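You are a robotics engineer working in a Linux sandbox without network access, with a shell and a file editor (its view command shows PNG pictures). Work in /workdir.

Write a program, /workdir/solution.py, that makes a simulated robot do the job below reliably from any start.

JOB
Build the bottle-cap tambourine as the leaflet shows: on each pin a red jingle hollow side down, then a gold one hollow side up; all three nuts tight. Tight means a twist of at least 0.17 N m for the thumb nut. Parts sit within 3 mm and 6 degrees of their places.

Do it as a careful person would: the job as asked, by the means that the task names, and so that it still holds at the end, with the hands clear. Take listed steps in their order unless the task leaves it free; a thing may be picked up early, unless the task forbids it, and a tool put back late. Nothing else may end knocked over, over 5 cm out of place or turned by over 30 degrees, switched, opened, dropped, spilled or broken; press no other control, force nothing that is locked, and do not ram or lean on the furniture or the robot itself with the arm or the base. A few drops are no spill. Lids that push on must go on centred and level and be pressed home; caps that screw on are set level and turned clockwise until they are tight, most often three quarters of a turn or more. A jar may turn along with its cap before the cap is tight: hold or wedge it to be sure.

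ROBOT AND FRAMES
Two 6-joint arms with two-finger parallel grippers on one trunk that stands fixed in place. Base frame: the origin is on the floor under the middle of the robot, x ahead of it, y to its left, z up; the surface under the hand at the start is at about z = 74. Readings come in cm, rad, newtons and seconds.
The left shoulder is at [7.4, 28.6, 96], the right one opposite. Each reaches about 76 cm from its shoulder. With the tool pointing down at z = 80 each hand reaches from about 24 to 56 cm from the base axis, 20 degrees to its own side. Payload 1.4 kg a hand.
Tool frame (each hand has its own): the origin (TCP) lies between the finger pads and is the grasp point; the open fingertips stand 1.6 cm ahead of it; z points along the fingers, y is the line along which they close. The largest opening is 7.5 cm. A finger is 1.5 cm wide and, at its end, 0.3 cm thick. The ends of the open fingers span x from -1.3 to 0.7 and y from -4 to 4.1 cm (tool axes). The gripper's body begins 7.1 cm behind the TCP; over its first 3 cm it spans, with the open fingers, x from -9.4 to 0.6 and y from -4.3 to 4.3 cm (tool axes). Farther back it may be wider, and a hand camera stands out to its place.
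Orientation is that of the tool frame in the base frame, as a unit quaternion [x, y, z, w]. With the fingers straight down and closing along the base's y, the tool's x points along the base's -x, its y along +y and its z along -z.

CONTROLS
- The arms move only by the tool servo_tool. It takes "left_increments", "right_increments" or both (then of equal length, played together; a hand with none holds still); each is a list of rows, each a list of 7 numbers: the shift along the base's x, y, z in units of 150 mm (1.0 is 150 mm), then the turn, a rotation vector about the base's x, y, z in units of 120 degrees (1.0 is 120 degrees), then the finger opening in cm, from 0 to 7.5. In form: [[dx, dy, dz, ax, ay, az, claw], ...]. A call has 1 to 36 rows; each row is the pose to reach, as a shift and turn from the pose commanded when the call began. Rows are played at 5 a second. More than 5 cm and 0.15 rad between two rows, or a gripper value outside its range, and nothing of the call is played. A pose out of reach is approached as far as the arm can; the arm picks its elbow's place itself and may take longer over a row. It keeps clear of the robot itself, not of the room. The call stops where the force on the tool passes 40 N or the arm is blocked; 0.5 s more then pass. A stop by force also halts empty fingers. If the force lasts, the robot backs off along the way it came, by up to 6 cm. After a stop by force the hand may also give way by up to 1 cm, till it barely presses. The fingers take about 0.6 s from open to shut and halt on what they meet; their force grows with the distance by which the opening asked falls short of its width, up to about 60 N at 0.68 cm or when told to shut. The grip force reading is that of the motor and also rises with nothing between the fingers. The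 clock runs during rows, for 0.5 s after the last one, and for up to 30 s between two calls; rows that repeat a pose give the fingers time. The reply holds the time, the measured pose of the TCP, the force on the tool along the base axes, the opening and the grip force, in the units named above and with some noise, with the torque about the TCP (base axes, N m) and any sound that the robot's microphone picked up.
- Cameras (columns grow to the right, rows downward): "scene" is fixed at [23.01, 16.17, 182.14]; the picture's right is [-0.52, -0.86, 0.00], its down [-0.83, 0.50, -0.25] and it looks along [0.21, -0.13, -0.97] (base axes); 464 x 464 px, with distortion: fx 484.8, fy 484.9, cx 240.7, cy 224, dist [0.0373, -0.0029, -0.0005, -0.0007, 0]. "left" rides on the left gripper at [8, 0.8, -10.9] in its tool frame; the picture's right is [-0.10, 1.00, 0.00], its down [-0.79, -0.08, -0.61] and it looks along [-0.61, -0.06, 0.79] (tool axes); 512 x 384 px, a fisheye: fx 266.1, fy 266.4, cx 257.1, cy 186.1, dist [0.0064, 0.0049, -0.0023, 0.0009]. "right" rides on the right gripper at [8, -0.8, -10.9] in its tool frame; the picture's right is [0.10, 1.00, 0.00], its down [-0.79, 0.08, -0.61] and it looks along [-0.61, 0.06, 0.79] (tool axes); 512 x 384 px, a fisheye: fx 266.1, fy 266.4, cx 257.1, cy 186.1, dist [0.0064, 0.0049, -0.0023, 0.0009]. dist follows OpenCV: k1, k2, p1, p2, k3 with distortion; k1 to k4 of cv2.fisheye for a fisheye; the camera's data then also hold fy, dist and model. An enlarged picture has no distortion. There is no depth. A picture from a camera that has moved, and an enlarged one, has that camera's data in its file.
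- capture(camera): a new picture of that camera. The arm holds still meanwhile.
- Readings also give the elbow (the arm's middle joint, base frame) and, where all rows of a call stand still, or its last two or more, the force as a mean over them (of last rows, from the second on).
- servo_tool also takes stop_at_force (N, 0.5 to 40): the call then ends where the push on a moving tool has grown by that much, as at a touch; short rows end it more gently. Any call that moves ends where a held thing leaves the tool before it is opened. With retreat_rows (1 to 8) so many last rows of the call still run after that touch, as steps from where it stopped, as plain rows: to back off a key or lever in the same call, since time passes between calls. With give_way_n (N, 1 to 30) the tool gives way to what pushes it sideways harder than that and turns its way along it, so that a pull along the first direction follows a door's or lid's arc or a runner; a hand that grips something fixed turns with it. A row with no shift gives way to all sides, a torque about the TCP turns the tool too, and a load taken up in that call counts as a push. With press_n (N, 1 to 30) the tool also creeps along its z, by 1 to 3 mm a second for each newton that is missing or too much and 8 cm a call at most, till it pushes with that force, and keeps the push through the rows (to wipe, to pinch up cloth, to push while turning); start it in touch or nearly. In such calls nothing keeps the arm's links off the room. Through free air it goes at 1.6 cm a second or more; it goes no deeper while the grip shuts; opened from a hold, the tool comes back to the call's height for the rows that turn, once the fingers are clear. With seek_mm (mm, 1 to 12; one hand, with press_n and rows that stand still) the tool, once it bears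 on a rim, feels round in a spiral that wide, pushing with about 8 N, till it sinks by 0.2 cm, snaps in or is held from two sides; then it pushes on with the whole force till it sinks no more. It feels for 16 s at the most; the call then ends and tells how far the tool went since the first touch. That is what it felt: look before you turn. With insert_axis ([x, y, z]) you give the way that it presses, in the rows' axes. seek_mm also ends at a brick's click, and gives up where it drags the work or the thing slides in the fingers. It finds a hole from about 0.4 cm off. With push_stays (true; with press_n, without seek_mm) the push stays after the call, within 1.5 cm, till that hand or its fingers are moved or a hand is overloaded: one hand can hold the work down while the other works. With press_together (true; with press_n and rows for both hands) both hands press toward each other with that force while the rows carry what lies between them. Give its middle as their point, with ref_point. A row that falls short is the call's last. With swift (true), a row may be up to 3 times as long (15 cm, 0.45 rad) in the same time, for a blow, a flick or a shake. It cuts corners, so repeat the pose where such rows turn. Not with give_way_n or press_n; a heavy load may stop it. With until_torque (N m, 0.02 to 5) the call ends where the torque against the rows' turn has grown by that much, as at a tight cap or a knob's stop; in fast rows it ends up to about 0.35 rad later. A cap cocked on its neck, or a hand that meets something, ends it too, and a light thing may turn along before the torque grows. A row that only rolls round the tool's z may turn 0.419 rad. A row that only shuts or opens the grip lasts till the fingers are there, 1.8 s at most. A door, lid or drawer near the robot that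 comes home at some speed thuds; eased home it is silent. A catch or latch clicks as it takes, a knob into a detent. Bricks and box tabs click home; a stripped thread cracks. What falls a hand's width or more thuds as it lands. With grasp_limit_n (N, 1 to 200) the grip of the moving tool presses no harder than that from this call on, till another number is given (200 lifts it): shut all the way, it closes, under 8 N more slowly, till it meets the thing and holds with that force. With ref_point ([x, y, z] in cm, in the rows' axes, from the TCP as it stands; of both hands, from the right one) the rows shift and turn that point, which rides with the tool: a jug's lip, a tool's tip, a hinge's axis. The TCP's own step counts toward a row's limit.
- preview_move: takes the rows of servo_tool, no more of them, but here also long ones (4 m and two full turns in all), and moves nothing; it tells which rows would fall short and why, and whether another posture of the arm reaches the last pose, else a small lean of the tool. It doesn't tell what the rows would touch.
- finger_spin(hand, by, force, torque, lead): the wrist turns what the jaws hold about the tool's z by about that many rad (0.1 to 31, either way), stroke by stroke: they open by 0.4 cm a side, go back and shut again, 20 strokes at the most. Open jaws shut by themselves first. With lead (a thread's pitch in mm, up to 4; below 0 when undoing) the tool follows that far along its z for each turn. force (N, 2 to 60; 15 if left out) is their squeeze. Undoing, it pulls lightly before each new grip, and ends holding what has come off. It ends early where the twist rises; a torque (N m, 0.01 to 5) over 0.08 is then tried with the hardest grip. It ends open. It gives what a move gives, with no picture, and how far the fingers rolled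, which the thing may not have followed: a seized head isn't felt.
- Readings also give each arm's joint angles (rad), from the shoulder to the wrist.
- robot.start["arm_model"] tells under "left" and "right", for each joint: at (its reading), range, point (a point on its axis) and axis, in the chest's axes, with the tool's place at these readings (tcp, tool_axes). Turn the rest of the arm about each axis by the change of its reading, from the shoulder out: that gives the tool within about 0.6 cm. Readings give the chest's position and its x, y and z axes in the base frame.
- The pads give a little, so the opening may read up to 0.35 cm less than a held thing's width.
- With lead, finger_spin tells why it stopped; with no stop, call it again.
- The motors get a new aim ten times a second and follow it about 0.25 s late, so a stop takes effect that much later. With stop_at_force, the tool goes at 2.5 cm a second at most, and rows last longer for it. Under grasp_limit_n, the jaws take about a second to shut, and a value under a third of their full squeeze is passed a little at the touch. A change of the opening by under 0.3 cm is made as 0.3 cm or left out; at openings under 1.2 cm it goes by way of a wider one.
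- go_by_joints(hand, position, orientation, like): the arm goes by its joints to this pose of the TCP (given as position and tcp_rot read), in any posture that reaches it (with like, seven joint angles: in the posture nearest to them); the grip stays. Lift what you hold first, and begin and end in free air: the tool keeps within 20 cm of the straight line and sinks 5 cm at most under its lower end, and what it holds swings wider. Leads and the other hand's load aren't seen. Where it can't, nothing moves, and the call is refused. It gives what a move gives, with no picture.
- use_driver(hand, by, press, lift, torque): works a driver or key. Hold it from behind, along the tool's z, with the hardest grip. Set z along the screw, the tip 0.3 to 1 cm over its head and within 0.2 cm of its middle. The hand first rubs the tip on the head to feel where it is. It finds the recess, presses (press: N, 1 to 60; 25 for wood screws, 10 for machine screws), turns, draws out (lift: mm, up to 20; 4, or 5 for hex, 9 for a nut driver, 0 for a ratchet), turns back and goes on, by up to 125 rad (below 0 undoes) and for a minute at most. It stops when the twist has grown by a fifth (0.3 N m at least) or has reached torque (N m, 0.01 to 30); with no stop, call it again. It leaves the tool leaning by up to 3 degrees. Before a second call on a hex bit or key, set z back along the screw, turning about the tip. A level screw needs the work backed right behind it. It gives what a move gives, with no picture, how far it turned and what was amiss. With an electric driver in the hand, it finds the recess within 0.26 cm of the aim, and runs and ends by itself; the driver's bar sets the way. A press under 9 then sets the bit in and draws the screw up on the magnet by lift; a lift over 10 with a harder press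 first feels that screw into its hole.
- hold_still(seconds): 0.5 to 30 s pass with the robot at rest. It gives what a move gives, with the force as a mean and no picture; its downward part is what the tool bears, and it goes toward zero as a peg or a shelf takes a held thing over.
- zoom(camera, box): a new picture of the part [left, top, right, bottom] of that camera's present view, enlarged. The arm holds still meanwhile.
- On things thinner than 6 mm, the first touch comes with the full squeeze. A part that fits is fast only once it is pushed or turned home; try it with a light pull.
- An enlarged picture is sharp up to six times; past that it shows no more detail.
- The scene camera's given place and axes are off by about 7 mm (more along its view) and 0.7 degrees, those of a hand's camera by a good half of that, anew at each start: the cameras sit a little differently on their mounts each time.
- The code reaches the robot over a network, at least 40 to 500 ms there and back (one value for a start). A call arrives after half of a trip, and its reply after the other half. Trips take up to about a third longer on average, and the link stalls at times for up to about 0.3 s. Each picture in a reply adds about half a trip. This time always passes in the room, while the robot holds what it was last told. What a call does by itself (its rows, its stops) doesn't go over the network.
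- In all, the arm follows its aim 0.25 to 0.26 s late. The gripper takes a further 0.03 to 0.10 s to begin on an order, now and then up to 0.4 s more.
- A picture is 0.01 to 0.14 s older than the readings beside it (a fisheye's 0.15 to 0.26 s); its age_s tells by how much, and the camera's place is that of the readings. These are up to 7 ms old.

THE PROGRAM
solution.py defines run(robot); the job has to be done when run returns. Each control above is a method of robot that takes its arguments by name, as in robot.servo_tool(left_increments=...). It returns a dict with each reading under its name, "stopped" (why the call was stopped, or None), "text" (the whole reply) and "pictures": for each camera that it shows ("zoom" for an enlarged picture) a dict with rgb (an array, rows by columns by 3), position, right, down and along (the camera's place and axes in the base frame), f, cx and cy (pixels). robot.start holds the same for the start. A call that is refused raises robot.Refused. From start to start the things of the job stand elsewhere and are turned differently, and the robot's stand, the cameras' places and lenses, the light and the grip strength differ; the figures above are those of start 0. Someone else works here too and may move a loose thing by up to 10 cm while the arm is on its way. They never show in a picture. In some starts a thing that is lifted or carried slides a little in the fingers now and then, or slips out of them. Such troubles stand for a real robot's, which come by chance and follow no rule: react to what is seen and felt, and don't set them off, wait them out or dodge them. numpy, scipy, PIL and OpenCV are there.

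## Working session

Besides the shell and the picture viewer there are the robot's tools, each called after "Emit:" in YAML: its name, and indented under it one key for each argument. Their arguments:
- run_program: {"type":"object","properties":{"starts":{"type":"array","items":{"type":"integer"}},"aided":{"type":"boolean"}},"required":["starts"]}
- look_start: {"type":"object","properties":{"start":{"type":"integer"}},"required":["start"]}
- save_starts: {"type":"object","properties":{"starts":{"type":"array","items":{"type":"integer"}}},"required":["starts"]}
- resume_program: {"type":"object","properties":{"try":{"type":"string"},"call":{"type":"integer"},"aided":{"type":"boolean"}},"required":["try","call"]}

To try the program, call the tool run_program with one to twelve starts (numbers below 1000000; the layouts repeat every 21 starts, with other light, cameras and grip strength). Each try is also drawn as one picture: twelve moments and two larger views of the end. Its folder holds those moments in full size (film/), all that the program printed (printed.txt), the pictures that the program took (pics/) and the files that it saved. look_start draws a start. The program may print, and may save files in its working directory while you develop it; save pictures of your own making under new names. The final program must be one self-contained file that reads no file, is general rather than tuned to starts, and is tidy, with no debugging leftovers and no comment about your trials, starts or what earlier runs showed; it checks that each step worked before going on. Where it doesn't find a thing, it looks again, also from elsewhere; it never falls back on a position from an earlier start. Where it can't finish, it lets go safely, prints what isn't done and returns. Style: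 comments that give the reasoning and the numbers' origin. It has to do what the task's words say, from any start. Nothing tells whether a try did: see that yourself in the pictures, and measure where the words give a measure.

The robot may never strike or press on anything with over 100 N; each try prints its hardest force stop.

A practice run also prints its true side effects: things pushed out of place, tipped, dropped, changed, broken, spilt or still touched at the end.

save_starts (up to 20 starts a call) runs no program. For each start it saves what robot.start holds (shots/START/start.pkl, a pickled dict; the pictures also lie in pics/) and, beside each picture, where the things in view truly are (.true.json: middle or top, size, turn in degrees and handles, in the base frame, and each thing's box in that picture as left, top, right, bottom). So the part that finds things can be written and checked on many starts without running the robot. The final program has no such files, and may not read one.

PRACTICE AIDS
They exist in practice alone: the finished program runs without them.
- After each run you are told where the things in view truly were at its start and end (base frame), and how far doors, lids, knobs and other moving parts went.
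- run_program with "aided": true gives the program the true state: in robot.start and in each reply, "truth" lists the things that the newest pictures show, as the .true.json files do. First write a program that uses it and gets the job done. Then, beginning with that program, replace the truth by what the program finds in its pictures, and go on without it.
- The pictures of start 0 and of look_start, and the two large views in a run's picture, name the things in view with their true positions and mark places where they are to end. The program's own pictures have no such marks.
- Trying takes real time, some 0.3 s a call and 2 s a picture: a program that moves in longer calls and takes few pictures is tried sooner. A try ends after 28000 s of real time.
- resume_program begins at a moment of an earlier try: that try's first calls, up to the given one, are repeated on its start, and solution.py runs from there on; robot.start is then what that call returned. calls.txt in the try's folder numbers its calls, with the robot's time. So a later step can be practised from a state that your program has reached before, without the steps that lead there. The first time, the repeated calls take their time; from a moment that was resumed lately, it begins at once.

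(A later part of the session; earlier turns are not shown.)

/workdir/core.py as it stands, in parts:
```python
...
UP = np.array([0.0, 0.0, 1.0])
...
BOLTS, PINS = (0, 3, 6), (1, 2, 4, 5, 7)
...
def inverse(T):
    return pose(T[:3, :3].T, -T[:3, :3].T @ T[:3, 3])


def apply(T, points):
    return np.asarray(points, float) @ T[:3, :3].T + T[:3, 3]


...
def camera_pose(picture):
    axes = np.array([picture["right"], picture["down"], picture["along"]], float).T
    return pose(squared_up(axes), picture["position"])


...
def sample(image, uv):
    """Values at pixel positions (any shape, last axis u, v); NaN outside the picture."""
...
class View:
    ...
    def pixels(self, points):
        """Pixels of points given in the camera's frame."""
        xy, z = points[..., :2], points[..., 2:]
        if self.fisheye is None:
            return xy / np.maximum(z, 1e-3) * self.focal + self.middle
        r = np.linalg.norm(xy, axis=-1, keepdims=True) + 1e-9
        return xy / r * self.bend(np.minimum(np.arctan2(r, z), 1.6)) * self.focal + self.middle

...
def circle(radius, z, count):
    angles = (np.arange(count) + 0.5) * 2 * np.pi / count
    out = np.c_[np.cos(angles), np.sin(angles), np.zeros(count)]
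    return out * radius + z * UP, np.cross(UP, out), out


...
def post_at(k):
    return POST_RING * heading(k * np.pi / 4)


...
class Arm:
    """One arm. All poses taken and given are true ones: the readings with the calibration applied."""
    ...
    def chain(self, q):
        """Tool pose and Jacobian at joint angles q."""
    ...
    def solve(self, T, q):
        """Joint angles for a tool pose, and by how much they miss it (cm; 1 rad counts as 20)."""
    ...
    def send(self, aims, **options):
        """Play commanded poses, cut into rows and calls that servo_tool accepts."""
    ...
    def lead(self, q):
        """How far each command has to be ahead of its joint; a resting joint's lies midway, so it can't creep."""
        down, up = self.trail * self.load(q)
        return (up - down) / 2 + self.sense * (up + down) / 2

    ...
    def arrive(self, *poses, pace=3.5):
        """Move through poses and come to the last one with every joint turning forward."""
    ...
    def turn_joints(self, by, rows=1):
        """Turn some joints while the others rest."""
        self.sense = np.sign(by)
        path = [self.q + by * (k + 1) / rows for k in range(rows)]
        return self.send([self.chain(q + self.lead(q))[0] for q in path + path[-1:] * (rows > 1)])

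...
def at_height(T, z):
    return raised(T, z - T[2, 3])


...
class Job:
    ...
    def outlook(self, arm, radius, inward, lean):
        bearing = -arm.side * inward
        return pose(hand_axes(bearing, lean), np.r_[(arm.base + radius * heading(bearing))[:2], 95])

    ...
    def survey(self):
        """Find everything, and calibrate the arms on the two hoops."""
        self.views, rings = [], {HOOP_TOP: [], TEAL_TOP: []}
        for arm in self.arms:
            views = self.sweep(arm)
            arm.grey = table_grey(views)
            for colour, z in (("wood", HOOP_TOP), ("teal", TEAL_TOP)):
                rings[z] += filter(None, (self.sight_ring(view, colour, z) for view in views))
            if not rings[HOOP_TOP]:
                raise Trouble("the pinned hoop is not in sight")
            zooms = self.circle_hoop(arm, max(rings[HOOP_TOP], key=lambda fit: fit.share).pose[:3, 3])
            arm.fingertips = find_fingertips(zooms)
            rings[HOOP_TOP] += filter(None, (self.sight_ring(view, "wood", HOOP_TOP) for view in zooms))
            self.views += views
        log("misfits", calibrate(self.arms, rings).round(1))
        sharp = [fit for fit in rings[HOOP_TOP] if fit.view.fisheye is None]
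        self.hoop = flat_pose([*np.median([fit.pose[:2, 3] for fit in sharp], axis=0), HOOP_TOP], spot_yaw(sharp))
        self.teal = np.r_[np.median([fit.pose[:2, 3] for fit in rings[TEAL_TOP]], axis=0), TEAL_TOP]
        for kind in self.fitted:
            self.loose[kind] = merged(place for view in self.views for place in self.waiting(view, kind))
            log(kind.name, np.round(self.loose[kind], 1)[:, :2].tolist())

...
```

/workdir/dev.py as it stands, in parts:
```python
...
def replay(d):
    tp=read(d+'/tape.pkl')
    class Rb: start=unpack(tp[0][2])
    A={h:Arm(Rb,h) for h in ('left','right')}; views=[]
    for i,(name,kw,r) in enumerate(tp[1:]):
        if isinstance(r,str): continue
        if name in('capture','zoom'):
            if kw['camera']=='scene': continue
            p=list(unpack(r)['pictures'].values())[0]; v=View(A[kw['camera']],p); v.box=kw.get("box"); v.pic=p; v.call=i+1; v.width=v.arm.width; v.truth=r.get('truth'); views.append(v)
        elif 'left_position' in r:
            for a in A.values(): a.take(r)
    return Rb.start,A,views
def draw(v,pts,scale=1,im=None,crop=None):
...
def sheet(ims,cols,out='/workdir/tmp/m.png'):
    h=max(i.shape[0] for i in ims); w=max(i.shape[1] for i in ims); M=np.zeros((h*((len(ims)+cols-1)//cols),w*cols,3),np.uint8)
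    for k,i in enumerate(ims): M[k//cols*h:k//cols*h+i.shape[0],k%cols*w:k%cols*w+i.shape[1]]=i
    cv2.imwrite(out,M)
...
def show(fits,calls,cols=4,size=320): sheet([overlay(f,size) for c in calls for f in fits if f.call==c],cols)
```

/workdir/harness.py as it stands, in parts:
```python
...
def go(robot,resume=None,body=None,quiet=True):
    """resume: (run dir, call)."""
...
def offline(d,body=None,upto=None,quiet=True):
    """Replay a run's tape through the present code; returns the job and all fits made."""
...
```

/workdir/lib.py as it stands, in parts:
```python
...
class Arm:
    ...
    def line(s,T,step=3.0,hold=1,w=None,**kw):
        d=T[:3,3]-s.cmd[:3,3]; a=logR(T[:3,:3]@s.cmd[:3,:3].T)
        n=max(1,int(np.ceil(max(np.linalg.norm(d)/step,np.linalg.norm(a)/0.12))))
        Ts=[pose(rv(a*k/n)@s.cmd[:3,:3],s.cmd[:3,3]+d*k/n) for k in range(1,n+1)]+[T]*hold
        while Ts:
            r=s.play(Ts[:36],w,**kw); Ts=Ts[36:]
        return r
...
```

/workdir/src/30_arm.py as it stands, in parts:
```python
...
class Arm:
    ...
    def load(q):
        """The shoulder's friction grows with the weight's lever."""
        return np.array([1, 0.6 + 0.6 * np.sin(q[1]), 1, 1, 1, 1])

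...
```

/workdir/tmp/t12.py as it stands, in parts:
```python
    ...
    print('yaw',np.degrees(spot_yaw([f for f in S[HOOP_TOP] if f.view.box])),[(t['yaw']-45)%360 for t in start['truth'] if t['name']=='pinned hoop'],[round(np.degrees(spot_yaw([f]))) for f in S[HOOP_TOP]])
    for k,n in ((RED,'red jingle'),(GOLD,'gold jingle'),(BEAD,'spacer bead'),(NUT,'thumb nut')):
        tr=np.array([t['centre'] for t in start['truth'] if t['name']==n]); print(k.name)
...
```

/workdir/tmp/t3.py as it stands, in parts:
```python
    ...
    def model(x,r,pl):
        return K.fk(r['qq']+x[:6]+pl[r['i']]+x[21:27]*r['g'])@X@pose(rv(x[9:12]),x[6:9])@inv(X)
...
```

```bash
cd /workdir && cat > tmp/a.py <<'E'
from dev import *
import json
ims=[]
for s in range(20):
    st=pickle.load(open('shots/%d/start.pkl'%s,'rb')); p=st['pictures']['scene']; T=camera_pose(p)
    k=2.6
    x,y=np.meshgrid(np.arange(90,5,-1/k),np.arange(62,-58,-1/k),indexing='ij')
    P=apply(inverse(T),np.stack([x,y,np.full_like(x,74.5)],-1)).reshape(-1,3)
    uv=cv2.projectPoints(P,np.zeros(3),np.zeros(3),np.array([[p['f'],0,p['cx']],[0,p.get('fy',p['f']),p['cy']],[0,0,1]]),np.array(p['dist']))[0].reshape(*x.shape,2).astype(np.float32)
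    im=cv2.remap(p['rgb'],uv[...,0],uv[...,1],cv2.INTER_LINEAR)[...,::-1].copy()
    f=lambda c:(int((62-c[1])*k),int((90-c[0])*k))
    for b,c in(((6,30),(255,0,0)),((6,-30),(0,0,255))): cv2.circle(im,f(b),int(48*k),c,1)
    seen=[]
    for cam in('scene','left','right'):
        d=json.load(open('shots/%d/pics/000_%s.true.json'%(s,cam))); d=d if isinstance(d,list) else d['things']
        for t in d:
            col={'spacer bead':(255,0,255),'thumb nut':(0,255,0)}.get(t['name'])
            if col: cv2.circle(im,f(t['centre']),6,col,1)
            if t['name']=='pinned hoop': cv2.circle(im,f(t['centre']),int(10*k),(0,255,255),1)
    cv2.putText(im,str(s),(3,14),0,0.5,(0,255,255),2); ims.append(im)
sheet(ims,5)
E
./py tmp/a.py
```

```text
(no output)
```

View /workdir/tmp/m.png

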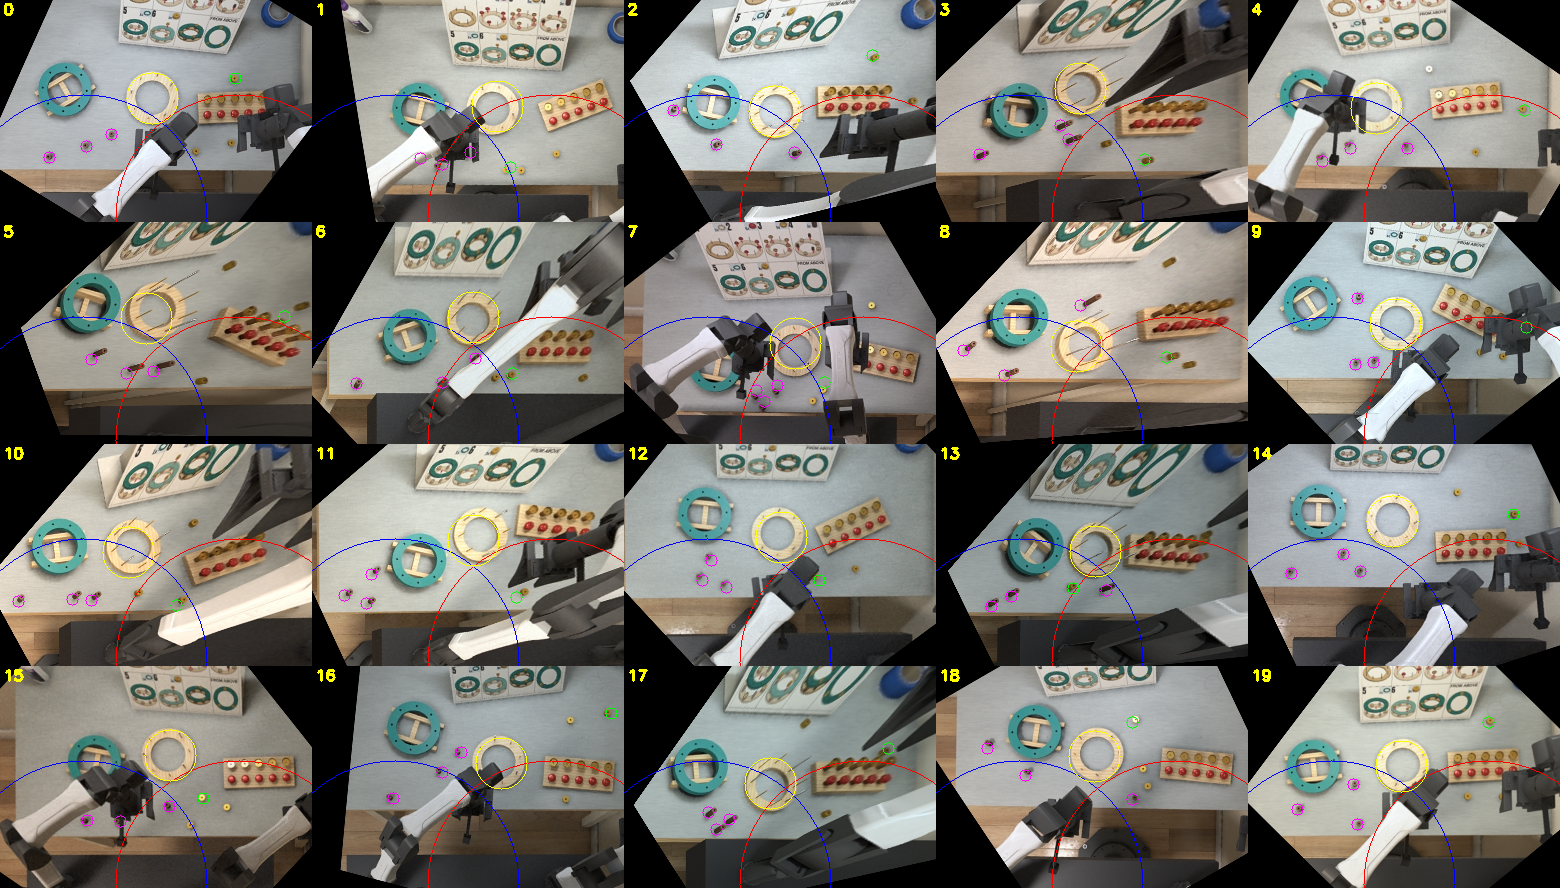

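```bash
cd /workdir && cat > tmp/a.py <<'E'
from dev import *
job,fits=harness.offline('runs/010_start7')
show(fits,[444,457,456,473,484,497],cols=3,size=480)
E
./py tmp/a.py
```

```text
(no output)
```

View /workdir/tmp/m.png

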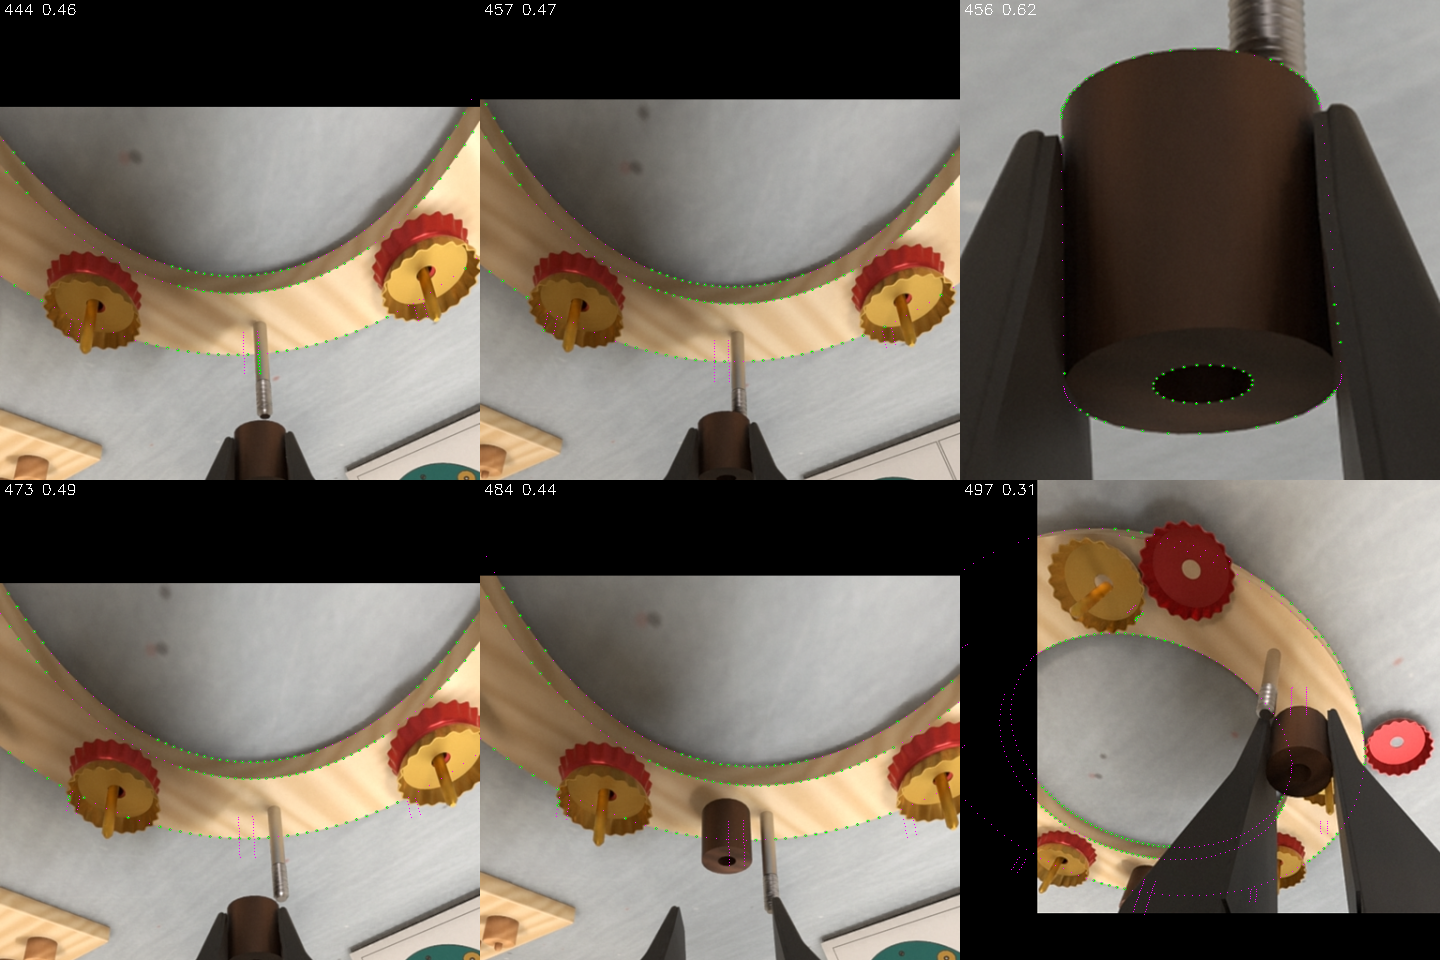

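```bash
cd /workdir && cat > tmp/a.py <<'E'
from dev import *
ims=[]
for d,calls in(('runs/010_start7',[444,473,497,518,45,72,139,205,324,370]),('runs/010_start28',None)):
    job,fits=harness.offline(d)
    hf=[f for f in fits if f.view.fisheye is None and f.call>34 and len(f.model)>5]
    if calls is None: print([f.call for f in hf]); calls=[c for c in [f.call for f in hf] if c>380][:6]
    for f in hf:
        if f.call in calls:
            v=f.view
            tips=np.array([post_at(k)+UP*(3.2 if k in BOLTS else 1.8) for k in range(8)])
            uv=v.pixels(apply(f.local,tips)); k=np.argmin(np.linalg.norm(uv-[256,190],axis=1))
            im=draw(v,[],1.5,crop=[uv[k,0]-60,uv[k,1]-90,uv[k,0]+60,uv[k,1]+90]); cv2.putText(im,str(f.call),(3,14),0,0.5,(255,255,255),1); ims.append(im)
print(v.rgb.shape,v.focal)
sheet(ims,8)
E
./py tmp/a.py
```

```text
[45, 53, 66, 72, 76, 91, 106, 122, 135, 144, 157, 162, 166, 175, 179, 188, 192, 200, 205, 218, 227, 240, 254, 258, 269, 282, 295, 308, 316, 329, 338, 351, 366, 371, 385, 396, 400, 408, 412, 427, 443]
(512, 512, 3) [414.1 414.1]Traceback (most recent call last):
  File "/workdir/harness.py", line 43, in offline
    try: (body or core.Job.steps)(job)
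         ~~~~~~~~~~~~~~~~~~~~~~~~^^^^^
  File "/workdir/core.py", line 946, in steps
    self.fit_part(arm, kind, k)
    ~~~~~~~~~~~~~^^^^^^^^^^^^^^
  File "/workdir/core.py", line 935, in fit_part
    held = self.pick(arm, kind, place, lean)
  File "/workdir/core.py", line 863, in pick
    grip = self.grip_pose(kind, place, yaw, lean)
  File "/workdir/core.py", line 837, in grip_pose
    return pose(R, place + height * UP - R @ [0, 0, FINGERTIP - depth])
                   ~~~~~~^~~~~~~~~~~~~
TypeError: unsupported operand type(s) for +: 'NoneType' and 'float'
```

View /workdir/tmp/m.png

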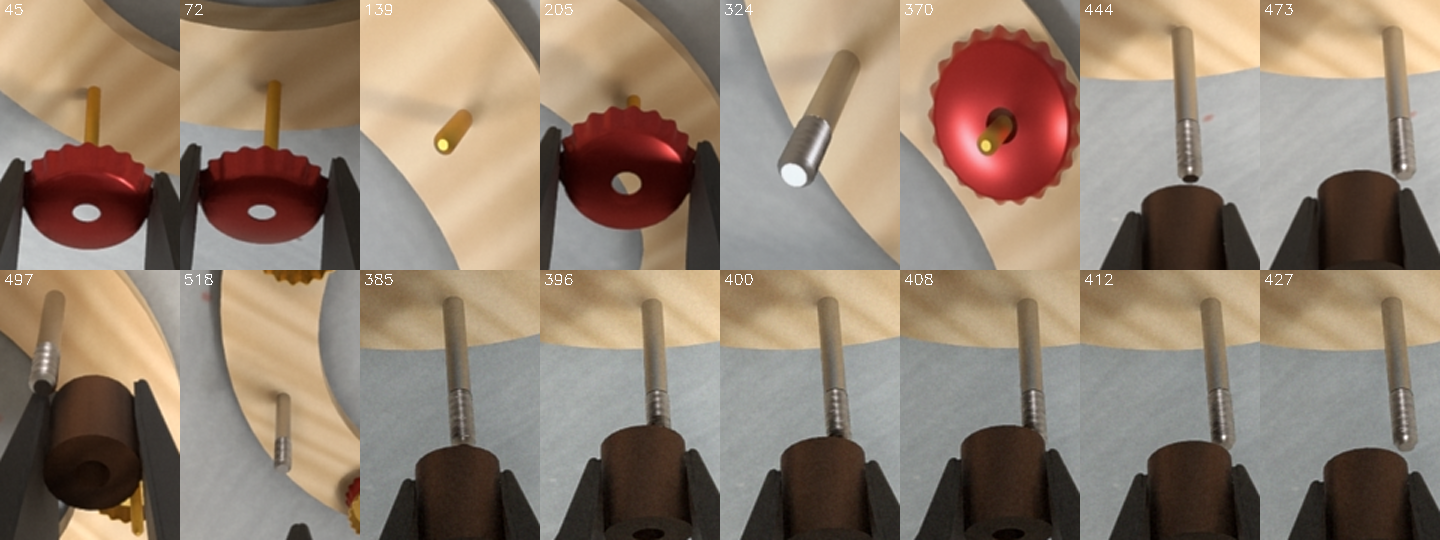

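```bash
cd /workdir && cat > tmp/a.py <<'E'
from dev import *
import core
tj=core.Arm.turn_joints
def spy(s,by,rows=1):
    q=s.q.copy(); c=s.solve(s.command,q)[0]; r=tj(s,by,rows); c2=s.solve(s.command,q)[0]
    i=s.robot.i
    if i in range(110,123) or i in range(140,152) or i in range(206,218) or i in range(273,285): print(i,'asked',(by*1e3)[[3,5]].round(1),'dcmd',((c2-c)*1e3)[[3,5]].round(1),'moved',((s.q-q)*1e3).round(1),'lead',((c2-s.q)*1e3)[[3,5]].round(1))
    return r
core.Arm.turn_joints=spy
job,fits=harness.offline('runs/010_start7',upto=300)
E
./py tmp/a.py
```

```text
111 asked [-4.2 13.3] dcmd [-19.9  22.5] moved [-1.3 -1.1  2.  -1.8 -0.2  8.4] lead [-13.8  14.6]
112 asked [-6.7 21.8] dcmd [-4.3 16.9] moved [-0.1  0.1  0.2  0.1  1.7 17.8] lead [-18.2  13.8]
113 asked [-9.3 11.4] dcmd [-2.6  7.4] moved [-0.3  1.2 -2.7 -7.8 -0.1 10.4] lead [-13.   10.8]
114 asked [4.  6.3] dcmd [40.4  5.3] moved [ 1.  -0.   0.2  8.9 -1.2  3.5] lead [18.5 12.6]
115 asked [ -3.4 -11.1] dcmd [-33.4 -35.8] moved [ 0.6 -0.5  1.   2.4  1.2 -5.3] lead [-17.3 -17.8]
116 asked [-8.6 -8.7] dcmd [-2.8 -2.9] moved [-0.3  0.6 -2.  -8.4  0.1 -7.1] lead [-11.6 -13.7]
117 asked [2.2 0. ] dcmd [37.2 12.6] moved [-0.9 -0.9  1.7  4.7 -1.6 -1.4] lead [20.9  0.2]
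118 asked [-2.8  4.7] dcmd [-35.2  14.2] moved [-0.6  0.1  0.1  2.  -0.   1.3] lead [-16.3  13.2]
119 asked [-7.  12.4] dcmd [-2.2  9. ] moved [-0.4 -0.2 -0.1 -7.1  0.1  7.2] lead [-11.4  15. ]
120 asked [1.2 8.7] dcmd [36.1  3.4] moved [-0.   0.1 -0.3  6.7 -0.2  9.2] lead [18.   9.2]
121 asked [-3.9  0. ] dcmd [-33.3 -10.3] moved [ 0.1 -0.1  0.6  2.2  0.3 -0. ] lead [-17.6  -1.1]
122 asked [-8.6  0. ] dcmd [-2.5 -0. ] moved [-0.1  0.3 -0.7 -7.7  0.1 -0.2] lead [-12.4  -1. ]
140 asked [-6.3  0. ] dcmd [-20.6  -0.2] moved [-0.4  0.  -0.3 -0.5  0.3 -0.1] lead [-14.   -0.3]
141 asked [-8.1  0. ] dcmd [-2.4 -0.1] moved [-0.7 -0.   0.1 -8.7 -0.4 -0.1] lead [-7.7 -0.4]
142 asked [1.2 6.5] dcmd [31.  18.1] moved [-0.5 -0.4 -0.1  7.2 -0.5  5.4] lead [16.1 12.3]
143 asked [-4.5  4.4] dcmd [-28.8   3.3] moved [0.8 0.1 0.3 0.3 1.  8.8] lead [-13.    6.7]
144 asked [-7.4 -5.6] dcmd [ -2.6 -24.4] moved [ 0.6  0.2 -0.8 -6.3 -0.5 -3.1] lead [ -9.4 -14.5]
145 asked [  0.7 -11.5] dcmd [32.2 -9.1] moved [-0.1 -0.2  0.2  3.9  0.1 -7.2] lead [ 18.9 -16.3]
146 asked [-2.6  0. ] dcmd [-29.7  15.9] moved [-0.2  0.1  0.4  1.9  0.1 -0. ] lead [-12.7  -0.4]
147 asked [-6.9  0. ] dcmd [-2.4 -0. ] moved [ 0.1 -0.1 -0.3 -0.2 -0.   0. ] lead [-14.9  -0.5]
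148 asked [-9.  0.] dcmd [-2.3  0. ] moved [  1.    0.8  -1.6 -12.5   1.3   0.3] lead [-4.8 -0.7]
149 asked [ 7.2 -5.9] dcmd [ 34.1 -17.2] moved [-0.6 -0.4 -0.  12.5 -1.4 -3.9] lead [ 16.8 -14.1]
150 asked [-2.8  0. ] dcmd [-27.8  13.6] moved [ 0.3 -0.3  1.3  6.5 -0.2 -1.7] lead [-17.5   1.2]
151 asked [-8.9 -4.4] dcmd [  0.4 -17.7] moved [-0.6  0.5 -1.7 -5.4  0.6 -1.8] lead [-11.8 -14.7]
206 asked [-7.3  9.3] dcmd [-19.  19.] moved [-0.3 -0.3  0.1 -1.5  0.2  5.4] lead [-12.5  11.4]
207 asked [-8.6  7.6] dcmd [-2.9  3.6] moved [-0.1 -0.   0.   0.  -0.   3.7] lead [-15.3  11.3]
208 asked [-11.1   5.1] dcmd [-2.5  1.3] moved [ -0.    0.1  -0.1 -10.7  -0.3   1.8] lead [-7.1 10.8]
209 asked [2.5 0. ] dcmd [ 29.2 -13.1] moved [-0.1 -0.3  0.   8.6 -1.3 -0.4] lead [13.5 -1.9]
210 asked [-4.4  0. ] dcmd [-24.6  -0.4] moved [ 0.5  0.4 -1.   4.3  1.2  0.1] lead [-15.5  -2.5]
211 asked [-7.  0.] dcmd [1.7 0.1] moved [ 0.2 -0.1 -0.1 -0.3 -0.  -1.3] lead [-13.5  -1. ]
212 asked [-9.3  0. ] dcmd [-2.5 -1.3] moved [ 0.3  0.2 -1.5 -5.1  0.7  1.1] lead [-10.9  -3.5]
213 asked [-1.5  0. ] dcmd [2.7 1.1] moved [-0.2 -0.5  1.  -5.7 -0.4 -0.1] lead [-2.5 -2.3]
214 asked [2.3 0. ] dcmd [24.4 -0.1] moved [-0.8 -0.1 -0.1  8.8 -1.7 -1.3] lead [13.1 -1. ]
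215 asked [-4.6  0. ] dcmd [-24.5  -1.3] moved [ 0.7  0.3 -1.1  3.8  1.7  1.4] lead [-15.1  -3.7]
216 asked [-6.7  0. ] dcmd [1.7 1.4] moved [ 0.  -0.  -0.  -1.5 -0.   0. ] lead [-11.8  -2.3]
217 asked [-7.9  0. ] dcmd [-2.8  0. ] moved [-0.9  0.  -1.5  0.2 -0.2 -1.5] lead [-14.8  -0.8]
273 asked [-11.2  25.5] dcmd [-23.4  34.1] moved [-0.7 -1.   0.8 -6.8  0.3 17.5] lead [-14.7  16.5]
274 asked [-6.3 17. ] dcmd [-1.9  8.9] moved [-1.1 -0.  -0.1 -1.6 -0.2 12.5] lead [-15.1  12.9]
275 asked [-7.5 13.9] dcmd [-2.7  9.4] moved [ 0.2 -0.1 -0.5 -9.3 -0.3  8.7] lead [-8.5 13.6]
276 asked [2.9 4.7] dcmd [29.5 -0.5] moved [ 1.7  0.2 -0.2  4.8 -0.   6.7] lead [16.3  6.4]
277 asked [ -0.8 -12.7] dcmd [-27.4 -31.2] moved [ 0.2 -0.2  0.2  0.3 -0.1 -5.3] lead [-11.5 -19.4]
278 asked [ -3.8 -10. ] dcmd [-2.6 -2.6] moved [ 0.2  0.   0.1 -3.4  0.9 -6.9] lead [-10.7 -15.1]
279 asked [1.4 0. ] dcmd [30.2 13.3] moved [-0.2  0.3  0.1  3.4 -0.8  0.5] lead [16.1 -2.3]
280 asked [-1.4 -4.2] dcmd [-27.9 -13.9] moved [ 0.9  0.3 -0.5  3.   1.5 -2.1] lead [-14.8 -14.2]
281 asked [-3.4 -4.1] dcmd [ 1. -2.] moved [ 0.1 -0.1  0.4 -1.1 -0.  -1.9] lead [-12.6 -14.3]
282 asked [-5.4  0. ] dcmd [-3.1 12.5] moved [-1.8 -0.1  0.5  0.4 -1.4  0.1] lead [-16.2  -1.9]
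283 asked [-8.6  4.8] dcmd [-2.8 15.1] moved [ -0.6  -0.9  -0.5 -10.6   0.    1.6] lead [-8.3 11.6]
284 asked [ 5.4 10.1] dcmd [31.8  6.9] moved [ 0.6  0.6 -0.2  8.3  0.3  7. ] lead [15.2 11.5]
```

```bash
cd /workdir && cat > solution.py <<'E'
import sys; sys.path.insert(0,'/workdir')
import harness
from core import *
def body(job):
    rng=np.random.default_rng(0)
    for arm,lean,r in((job.right,0.0,40),(job.right,0.35,52)):
        T=job.outlook(arm,r,0.0,lean); arm.arrive(at_height(T,86))
        for j in (3,5,4):
          for name,sgn,back,prof in(('step-',-1,0.016,[0,0,1,1,1,1,1]),('ramp-',-1,0.016,[0,0,.35,.65,.85,1,1,1,1]),('step+',1,0.016,[0,0,1,1,1,1,1]),('big-',-1,0.03,[0,0,.5,1,1,1,1,1])):
            if j!=3 and name in('step+','big-'): continue
            res=[];late=[];oth=[]
            for n in range(7):
                e=np.eye(6)[j]; q0=arm.q.copy(); goal=q0+e*rng.uniform(-0.005,0.005)
                aims=[]
                for s in prof:
                    arm.sense=e*sgn*(1 if s else -1); q=goal-e*sgn*back*(1-s); aims.append(arm.chain(q+arm.lead(q))[0])
                arm.send(aims); res.append((arm.q-goal)[j]*1e3); q1=arm.q.copy()
                arm.turn_joints(np.zeros(6),rows=2); late.append((arm.q-q1)[j]*1e3); oth.append(np.abs((arm.q-q0)*(1-e))*1e3)
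            print(lean,j,name,'miss',np.round(res,1),'sd %.1f'%np.std(np.add(res,late)),'late %.1f'%np.mean(late),'others',np.mean(oth,0).round(1))
def run(robot):
    harness.go(robot,body=body)
E
```

```text
(no output)
```

Emit:
run_program:
  starts: [7,8]

```text
start 7: the program ran to its end; ended at 397 s after 226 calls; force stops 0; side effects: none; picture: runs/011_start7/film.png
truly, at the start (base frame, cm): pinned hoop middle [43.4, -4.0, 76.6], turned 0.0 degrees; teal hoop middle [36.8, 26.0, 75.9], turned -90.0 degrees; red jingle middle [39.0, -27.0, 76.5], turned -101.0 degrees; gold jingle middle [44.5, -28.1, 77.0], turned -101.0 degrees; red jingle middle [38.0, -32.1, 76.5], turned -78.0 degrees; gold jingle middle [43.5, -33.2, 77.0], turned -78.0 degrees; red jingle middle [37.0, -37.2, 76.5], turned -55.0 degrees; gold jingle middle [42.5, -38.3, 77.0], turned -55.0 degrees; red jingle middle [35.9, -42.3, 76.5], turned -32.0 degrees; gold jingle middle [41.4, -43.4, 77.0], turned -32.0 degrees; red jingle middle [34.9, -47.4, 76.5], turned -9.0 degrees; gold jingle middle [40.4, -48.5, 77.0], turned -9.0 degrees; spacer bead middle [27.3, 3.1, 75.1], turned 46.0 degrees; spacer bead middle [25.3, 11.1, 75.1], turned -53.0 degrees; spacer bead middle [21.1, 8.1, 75.1], turned -74.0 degrees; thumb nut middle [28.3, -15.2, 74.4], turned -66.0 degrees
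truly, at the end (base frame, cm): pinned hoop middle [43.4, -4.0, 76.6], turned 0.0 degrees; teal hoop middle [36.8, 26.0, 75.9], turned -90.0 degrees; red jingle middle [39.0, -27.0, 76.5], turned -101.0 degrees; gold jingle middle [44.5, -28.1, 77.0], turned -101.0 degrees; red jingle middle [38.0, -32.1, 76.5], turned -78.0 degrees; gold jingle middle [43.5, -33.2, 77.0], turned -78.0 degrees; red jingle middle [37.0, -37.2, 76.5], turned -55.0 degrees; gold jingle middle [42.5, -38.3, 77.0], turned -55.0 degrees; red jingle middle [35.9, -42.3, 76.5], turned -32.0 degrees; gold jingle middle [41.4, -43.4, 77.0], turned -32.0 degrees; red jingle middle [34.9, -47.4, 76.5], turned -9.0 degrees; gold jingle middle [40.4, -48.5, 77.0], turned -9.0 degrees; spacer bead middle [27.3, 3.1, 75.1], turned 46.0 degrees; spacer bead middle [25.3, 11.1, 75.1], turned -53.0 degrees; spacer bead middle [21.1, 8.1, 75.1], turned -74.0 degrees; thumb nut middle [28.3, -15.2, 74.4], turned -66.0 degrees
0.0 3 step- miss [-4.9 -1.1 -2.7 -5.3  0.4  4.8  2.5] sd 3.6 late 1.7 others [1.6 0.3 0.4 0.  0.3 0.3]
0.0 3 ramp- miss [ 5.6  0.1 -2.  -3.1 -0.5 -0.3  6.3] sd 3.5 late 1.5 others [1.  0.2 0.3 0.  0.1 0.3]
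0.0 3 step+ miss [ 4.6  3.4 -0.2  2.8  1.9  5.7  4.2] sd 1.8 late -0.6 others [0.7 0.3 0.4 0.  0.1 0.1]
0.0 3 big- miss [ 3.6 -0.7 -0.  -2.8 -1.1 -0.8  2.8] sd 2.3 late 1.3 others [0.9 0.3 0.3 0.  0.1 0.1]
0.0 5 step- miss [ 3.2  1.6 -0.5 -0.8 -0.3  1.6 -0.3] sd 1.3 late 0.9 others [0.6 0.2 0.5 0.5 0.1 0. ]
0.0 5 ramp- miss [1.9 1.9 3.  2.5 1.5 1.1 1.5] sd 1.0 late 0.5 others [0.3 0.2 0.5 0.5 0.1 0. ]
0.0 4 step- miss [-0.7 -2.  -2.4 -2.4  0.6 -4.6  0.7] sd 2.1 late 1.3 others [0.8 0.2 0.4 0.1 0.  0.3]
0.0 4 ramp- miss [ 0.2  0.3  0.8 -0.2 -0.9 -1.8 -1.5] sd 0.9 late 1.8 others [0.4 0.3 0.2 0.4 0.  0.2]
0.35 3 step- miss [ 3.4  0.7 -4.2 -4.2  2.3 -7.2 -5.1] sd 3.6 late -0.3 others [0.8 0.4 2.5 0.  0.7 0.4]
0.35 3 ramp- miss [ 1.6 -9.1  1.7  2.7 -2.5  1.7  3.8] sd 4.3 late -0.9 others [0.6 0.5 0.9 0.  0.6 0.2]
0.35 3 step+ miss [ 5.  -7.6 -2.9 -4.3 -0.3 -1.1  4.6] sd 4.9 late 0.2 others [0.3 0.3 0.6 0.  0.1 0.1]
0.35 3 big- miss [-6.5 -8.8  2.9  4.3  6.8  1.8 -8. ] sd 6.5 late -0.4 others [0.7 0.6 0.9 0.  0.2 0.2]
0.35 5 step- miss [0.9 3.1 3.  2.6 3.8 1.1 0.6] sd 1.6 late 0.6 others [0.5 0.3 2.8 0.8 0.2 0. ]
0.35 5 ramp- miss [ 0.3  3.1  1.6 -0.9  2.3  3.5  0.5] sd 2.0 late 1.2 others [0.7 0.5 1.7 0.2 0.1 0. ]
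0.35 4 step- miss [-3.9 -3.2  4.2 -6.  -6.5 -4.2 -4.6] sd 3.2 late 1.7 others [0.7 0.4 2.9 0.7 0.  0.3]
0.35 4 ramp- miss [-0.1  2.1 -0.6  3.1 -3.5 -2.6 -0.7] sd 2.3 late 1.6 others [0.7 0.1 0.4 0.4 0.  0.5]

start 8: the program ran to its end; ended at 385 s after 226 calls; force stops 0; side effects: none; picture: runs/011_start8/film.png
truly, at the start (base frame, cm): pinned hoop middle [42.0, 7.8, 76.6], turned 166.0 degrees; teal hoop middle [50.3, 34.9, 75.9], turned -80.0 degrees; red jingle middle [46.9, -16.9, 76.5], turned -84.0 degrees; gold jingle middle [52.4, -16.3, 77.0], turned -84.0 degrees; red jingle middle [47.4, -22.1, 76.5], turned -61.0 degrees; gold jingle middle [53.0, -21.5, 77.0], turned -61.0 degrees; red jingle middle [48.0, -27.3, 76.5], turned -38.0 degrees; gold jingle middle [53.6, -26.7, 77.0], turned -38.0 degrees; red jingle middle [48.6, -32.4, 76.5], turned -15.0 degrees; gold jingle middle [54.1, -31.8, 77.0], turned -15.0 degrees; red jingle middle [49.1, -37.6, 76.5], turned 8.0 degrees; gold jingle middle [54.7, -37.0, 77.0], turned 8.0 degrees; spacer bead middle [40.7, 51.4, 75.1], turned -64.0 degrees; spacer bead middle [31.0, 35.6, 75.1], turned -162.0 degrees; spacer bead middle [57.9, 6.5, 75.1], turned -142.0 degrees; thumb nut middle [38.0, -26.5, 74.4], turned -45.0 degrees
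truly, at the end (base frame, cm): pinned hoop middle [42.0, 7.8, 76.6], turned 166.0 degrees; teal hoop middle [50.3, 34.9, 75.9], turned -80.0 degrees; red jingle middle [46.9, -16.9, 76.5], turned -84.0 degrees; gold jingle middle [52.4, -16.3, 77.0], turned -84.0 degrees; red jingle middle [47.4, -22.1, 76.5], turned -61.0 degrees; gold jingle middle [53.0, -21.5, 77.0], turned -61.0 degrees; red jingle middle [48.0, -27.3, 76.5], turned -38.0 degrees; gold jingle middle [53.6, -26.7, 77.0], turned -38.0 degrees; red jingle middle [48.6, -32.4, 76.5], turned -15.0 degrees; gold jingle middle [54.1, -31.8, 77.0], turned -15.0 degrees; red jingle middle [49.1, -37.6, 76.5], turned 8.0 degrees; gold jingle middle [54.7, -37.0, 77.0], turned 8.0 degrees; spacer bead middle [40.7, 51.4, 75.1], turned -64.0 degrees; spacer bead middle [31.0, 35.6, 75.1], turned -162.0 degrees; spacer bead middle [57.9, 6.5, 75.1], turned -142.0 degrees; thumb nut middle [38.0, -26.5, 74.4], turned -45.0 degrees
0.0 3 step- miss [ 3.2 -2.6  5.8  0.9  0.4  0.9  1.1] sd 2.2 late 1.6 others [0.5 0.4 0.6 0.  0.4 0.4]
0.0 3 ramp- miss [-7.3  2.8  4.4  1.9 -2.6  1.5  3.1] sd 3.8 late 1.4 others [0.2 0.3 0.2 0.  0.1 0.2]
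0.0 3 step+ miss [4.9 2.  1.8 7.6 3.9 0.8 0.1] sd 2.8 late -1.5 others [0.9 0.2 0.2 0.  0.2 0.5]
0.0 3 big- miss [-2.7  0.4 -0.2 -2.4 -0.3 -3.2 -1. ] sd 1.2 late 1.9 others [0.3 0.3 0.2 0.  0.1 0.2]
0.0 5 step- miss [-2.   2.3 -0.6 -0.7  0.4 -0.3 -2.2] sd 1.3 late 0.5 others [1.4 0.1 0.2 0.2 0.2 0. ]
0.0 5 ramp- miss [ 0.3  0.1 -0.4  0.6  1.5  4.1  1.8] sd 1.4 late 1.4 others [0.4 0.1 0.1 0.  0.1 0. ]
0.0 4 step- miss [ 2.   1.5  1.1 -1.8  2.4  1.   1.9] sd 1.2 late 1.5 others [1.  0.1 0.2 0.2 0.  0.2]
0.0 4 ramp- miss [ 3.8  0.8 -0.9 -0.6  2.3 -3.4  1.5] sd 2.2 late 1.9 others [0.6 0.2 0.1 0.2 0.  0.2]
0.35 3 step- miss [ 8.   4.7 -2.1  6.2 -1.2 -2.2 -0.9] sd 4.2 late 0.6 others [0.5 0.3 0.3 0.  0.4 0.1]
0.35 3 ramp- miss [11.4  1.9  8.1  2.5  2.5  1.3  9.1] sd 3.8 late 0.1 others [0.3 0.3 0.4 0.  0.1 0.1]
0.35 3 step+ miss [-1.2  4.2  5.3  8.8 11.8  8.2 -0.1] sd 4.2 late -0.2 others [0.7 0.2 0.6 0.  0.1 0.2]
0.35 3 big- miss [-3.2 -1.1  5.3  7.7  8.7  3.   7.6] sd 4.3 late 0.1 others [1.2 0.2 0.6 0.  0.3 0.2]
0.35 5 step- miss [0.8 0.6 3.3 0.6 2.3 1.6 0.8] sd 0.9 late 0.8 others [0.7 0.2 0.4 0.2 0.5 0. ]
0.35 5 ramp- miss [ 0.2 -0.1  3.2  2.3  0.3  0.1 -1. ] sd 1.0 late 1.0 others [0.5 0.4 1.  0.4 0.3 0. ]
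0.35 4 step- miss [-2.7 -1.3  1.9 -0.8 -1.2 -1.  -1.3] sd 1.3 late 1.8 others [0.6 0.3 0.2 0.2 0.  0.2]
0.35 4 ramp- miss [ 3.1  4.1 -4.5  1.7  1.2  2.1  1. ] sd 2.6 late 1.5 others [0.6 0.3 0.3 0.3 0.  0.1]
```

```bash
cd /workdir && cat > tmp/a.py <<'E'
from dev import *
import core
data=[]
for d in('runs/010_start7','runs/010_start28','runs/009_start7'):
    if '009' in d: continue
    import io,contextlib
    with contextlib.redirect_stderr(io.StringIO()): job,fits=harness.offline(d)
    for f in fits:
        if f.view.fisheye is None and f.call>34 and len(f.model)>5:
            data.append(dict(run=d,call=f.call,rgb=cv2.imencode('.png',f.view.rgb)[1],focal=f.view.focal,middle=f.view.middle,grey=f.view.arm.grey,cam=f.view.pose,local=f.local,arm=f.view.arm.name,
              low=[e[0][:,2].min() if len(e[0]) else 9 for e in f.model[6::2]]))
pickle.dump(data,open('tmp/hoopviews.pkl','wb')); print(len(data))
E
./py tmp/a.py
cat > tmp/hv.py <<'E'
from dev import *
class V(View):
    def __init__(s,d):
        s.rgb=cv2.imdecode(d['rgb'],1); s.focal=d['focal']; s.middle=d['middle']; s.fisheye=None; s.layers={}; s.cam=d['cam']
        s.arm=type('A',(),dict(grey=d['grey']))
    @property
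    def pose(s): return s.cam
data=pickle.load(open('/workdir/tmp/hoopviews.pkl','rb'))
E
cat > tmp/b.py <<'E'
import sys; sys.path.insert(0,'tmp')
from hv import *
# rectified strips of the bolt, to read its dimensions
ims=[]
for d in data:
    if (d['run'][-1],d['call']) in (('7',444),('7',473),('8',385),('8',427),('7',324),('7',139)):
        v=V(d); M=d['local']; eye=inverse(M)[:3,3]
        tips=np.array([post_at(k)+UP*2 for k in range(8)]); k=np.argmin(np.linalg.norm(v.pixels(apply(M,tips))-[256,190],axis=1))
        p=post_at(k); t=(eye-p)*[1,1,0]; t/=np.linalg.norm(t); a=np.cross(UP,t)
        z,s=np.meshgrid(np.arange(5.2,-0.8,-0.01),np.arange(-1.2,1.2,0.01),indexing='ij')
        im=sample(v.rgb.astype(np.float32),v.pixels(apply(M,p+z[...,None]*UP+s[...,None]*a))); im=np.nan_to_num(im).astype(np.uint8)[...,::-1].copy()
        for zz in (0,1,2,2.7,3,4,4.4): y=int((5.2-zz)*100); cv2.line(im,(0,y),(25,y),(0,255,0),1); cv2.putText(im,str(zz),(0,y-2),0,0.4,(0,255,0),1)
        ims.append(im)
sheet(ims,6)
E
./py tmp/b.py
```

```text
89
```

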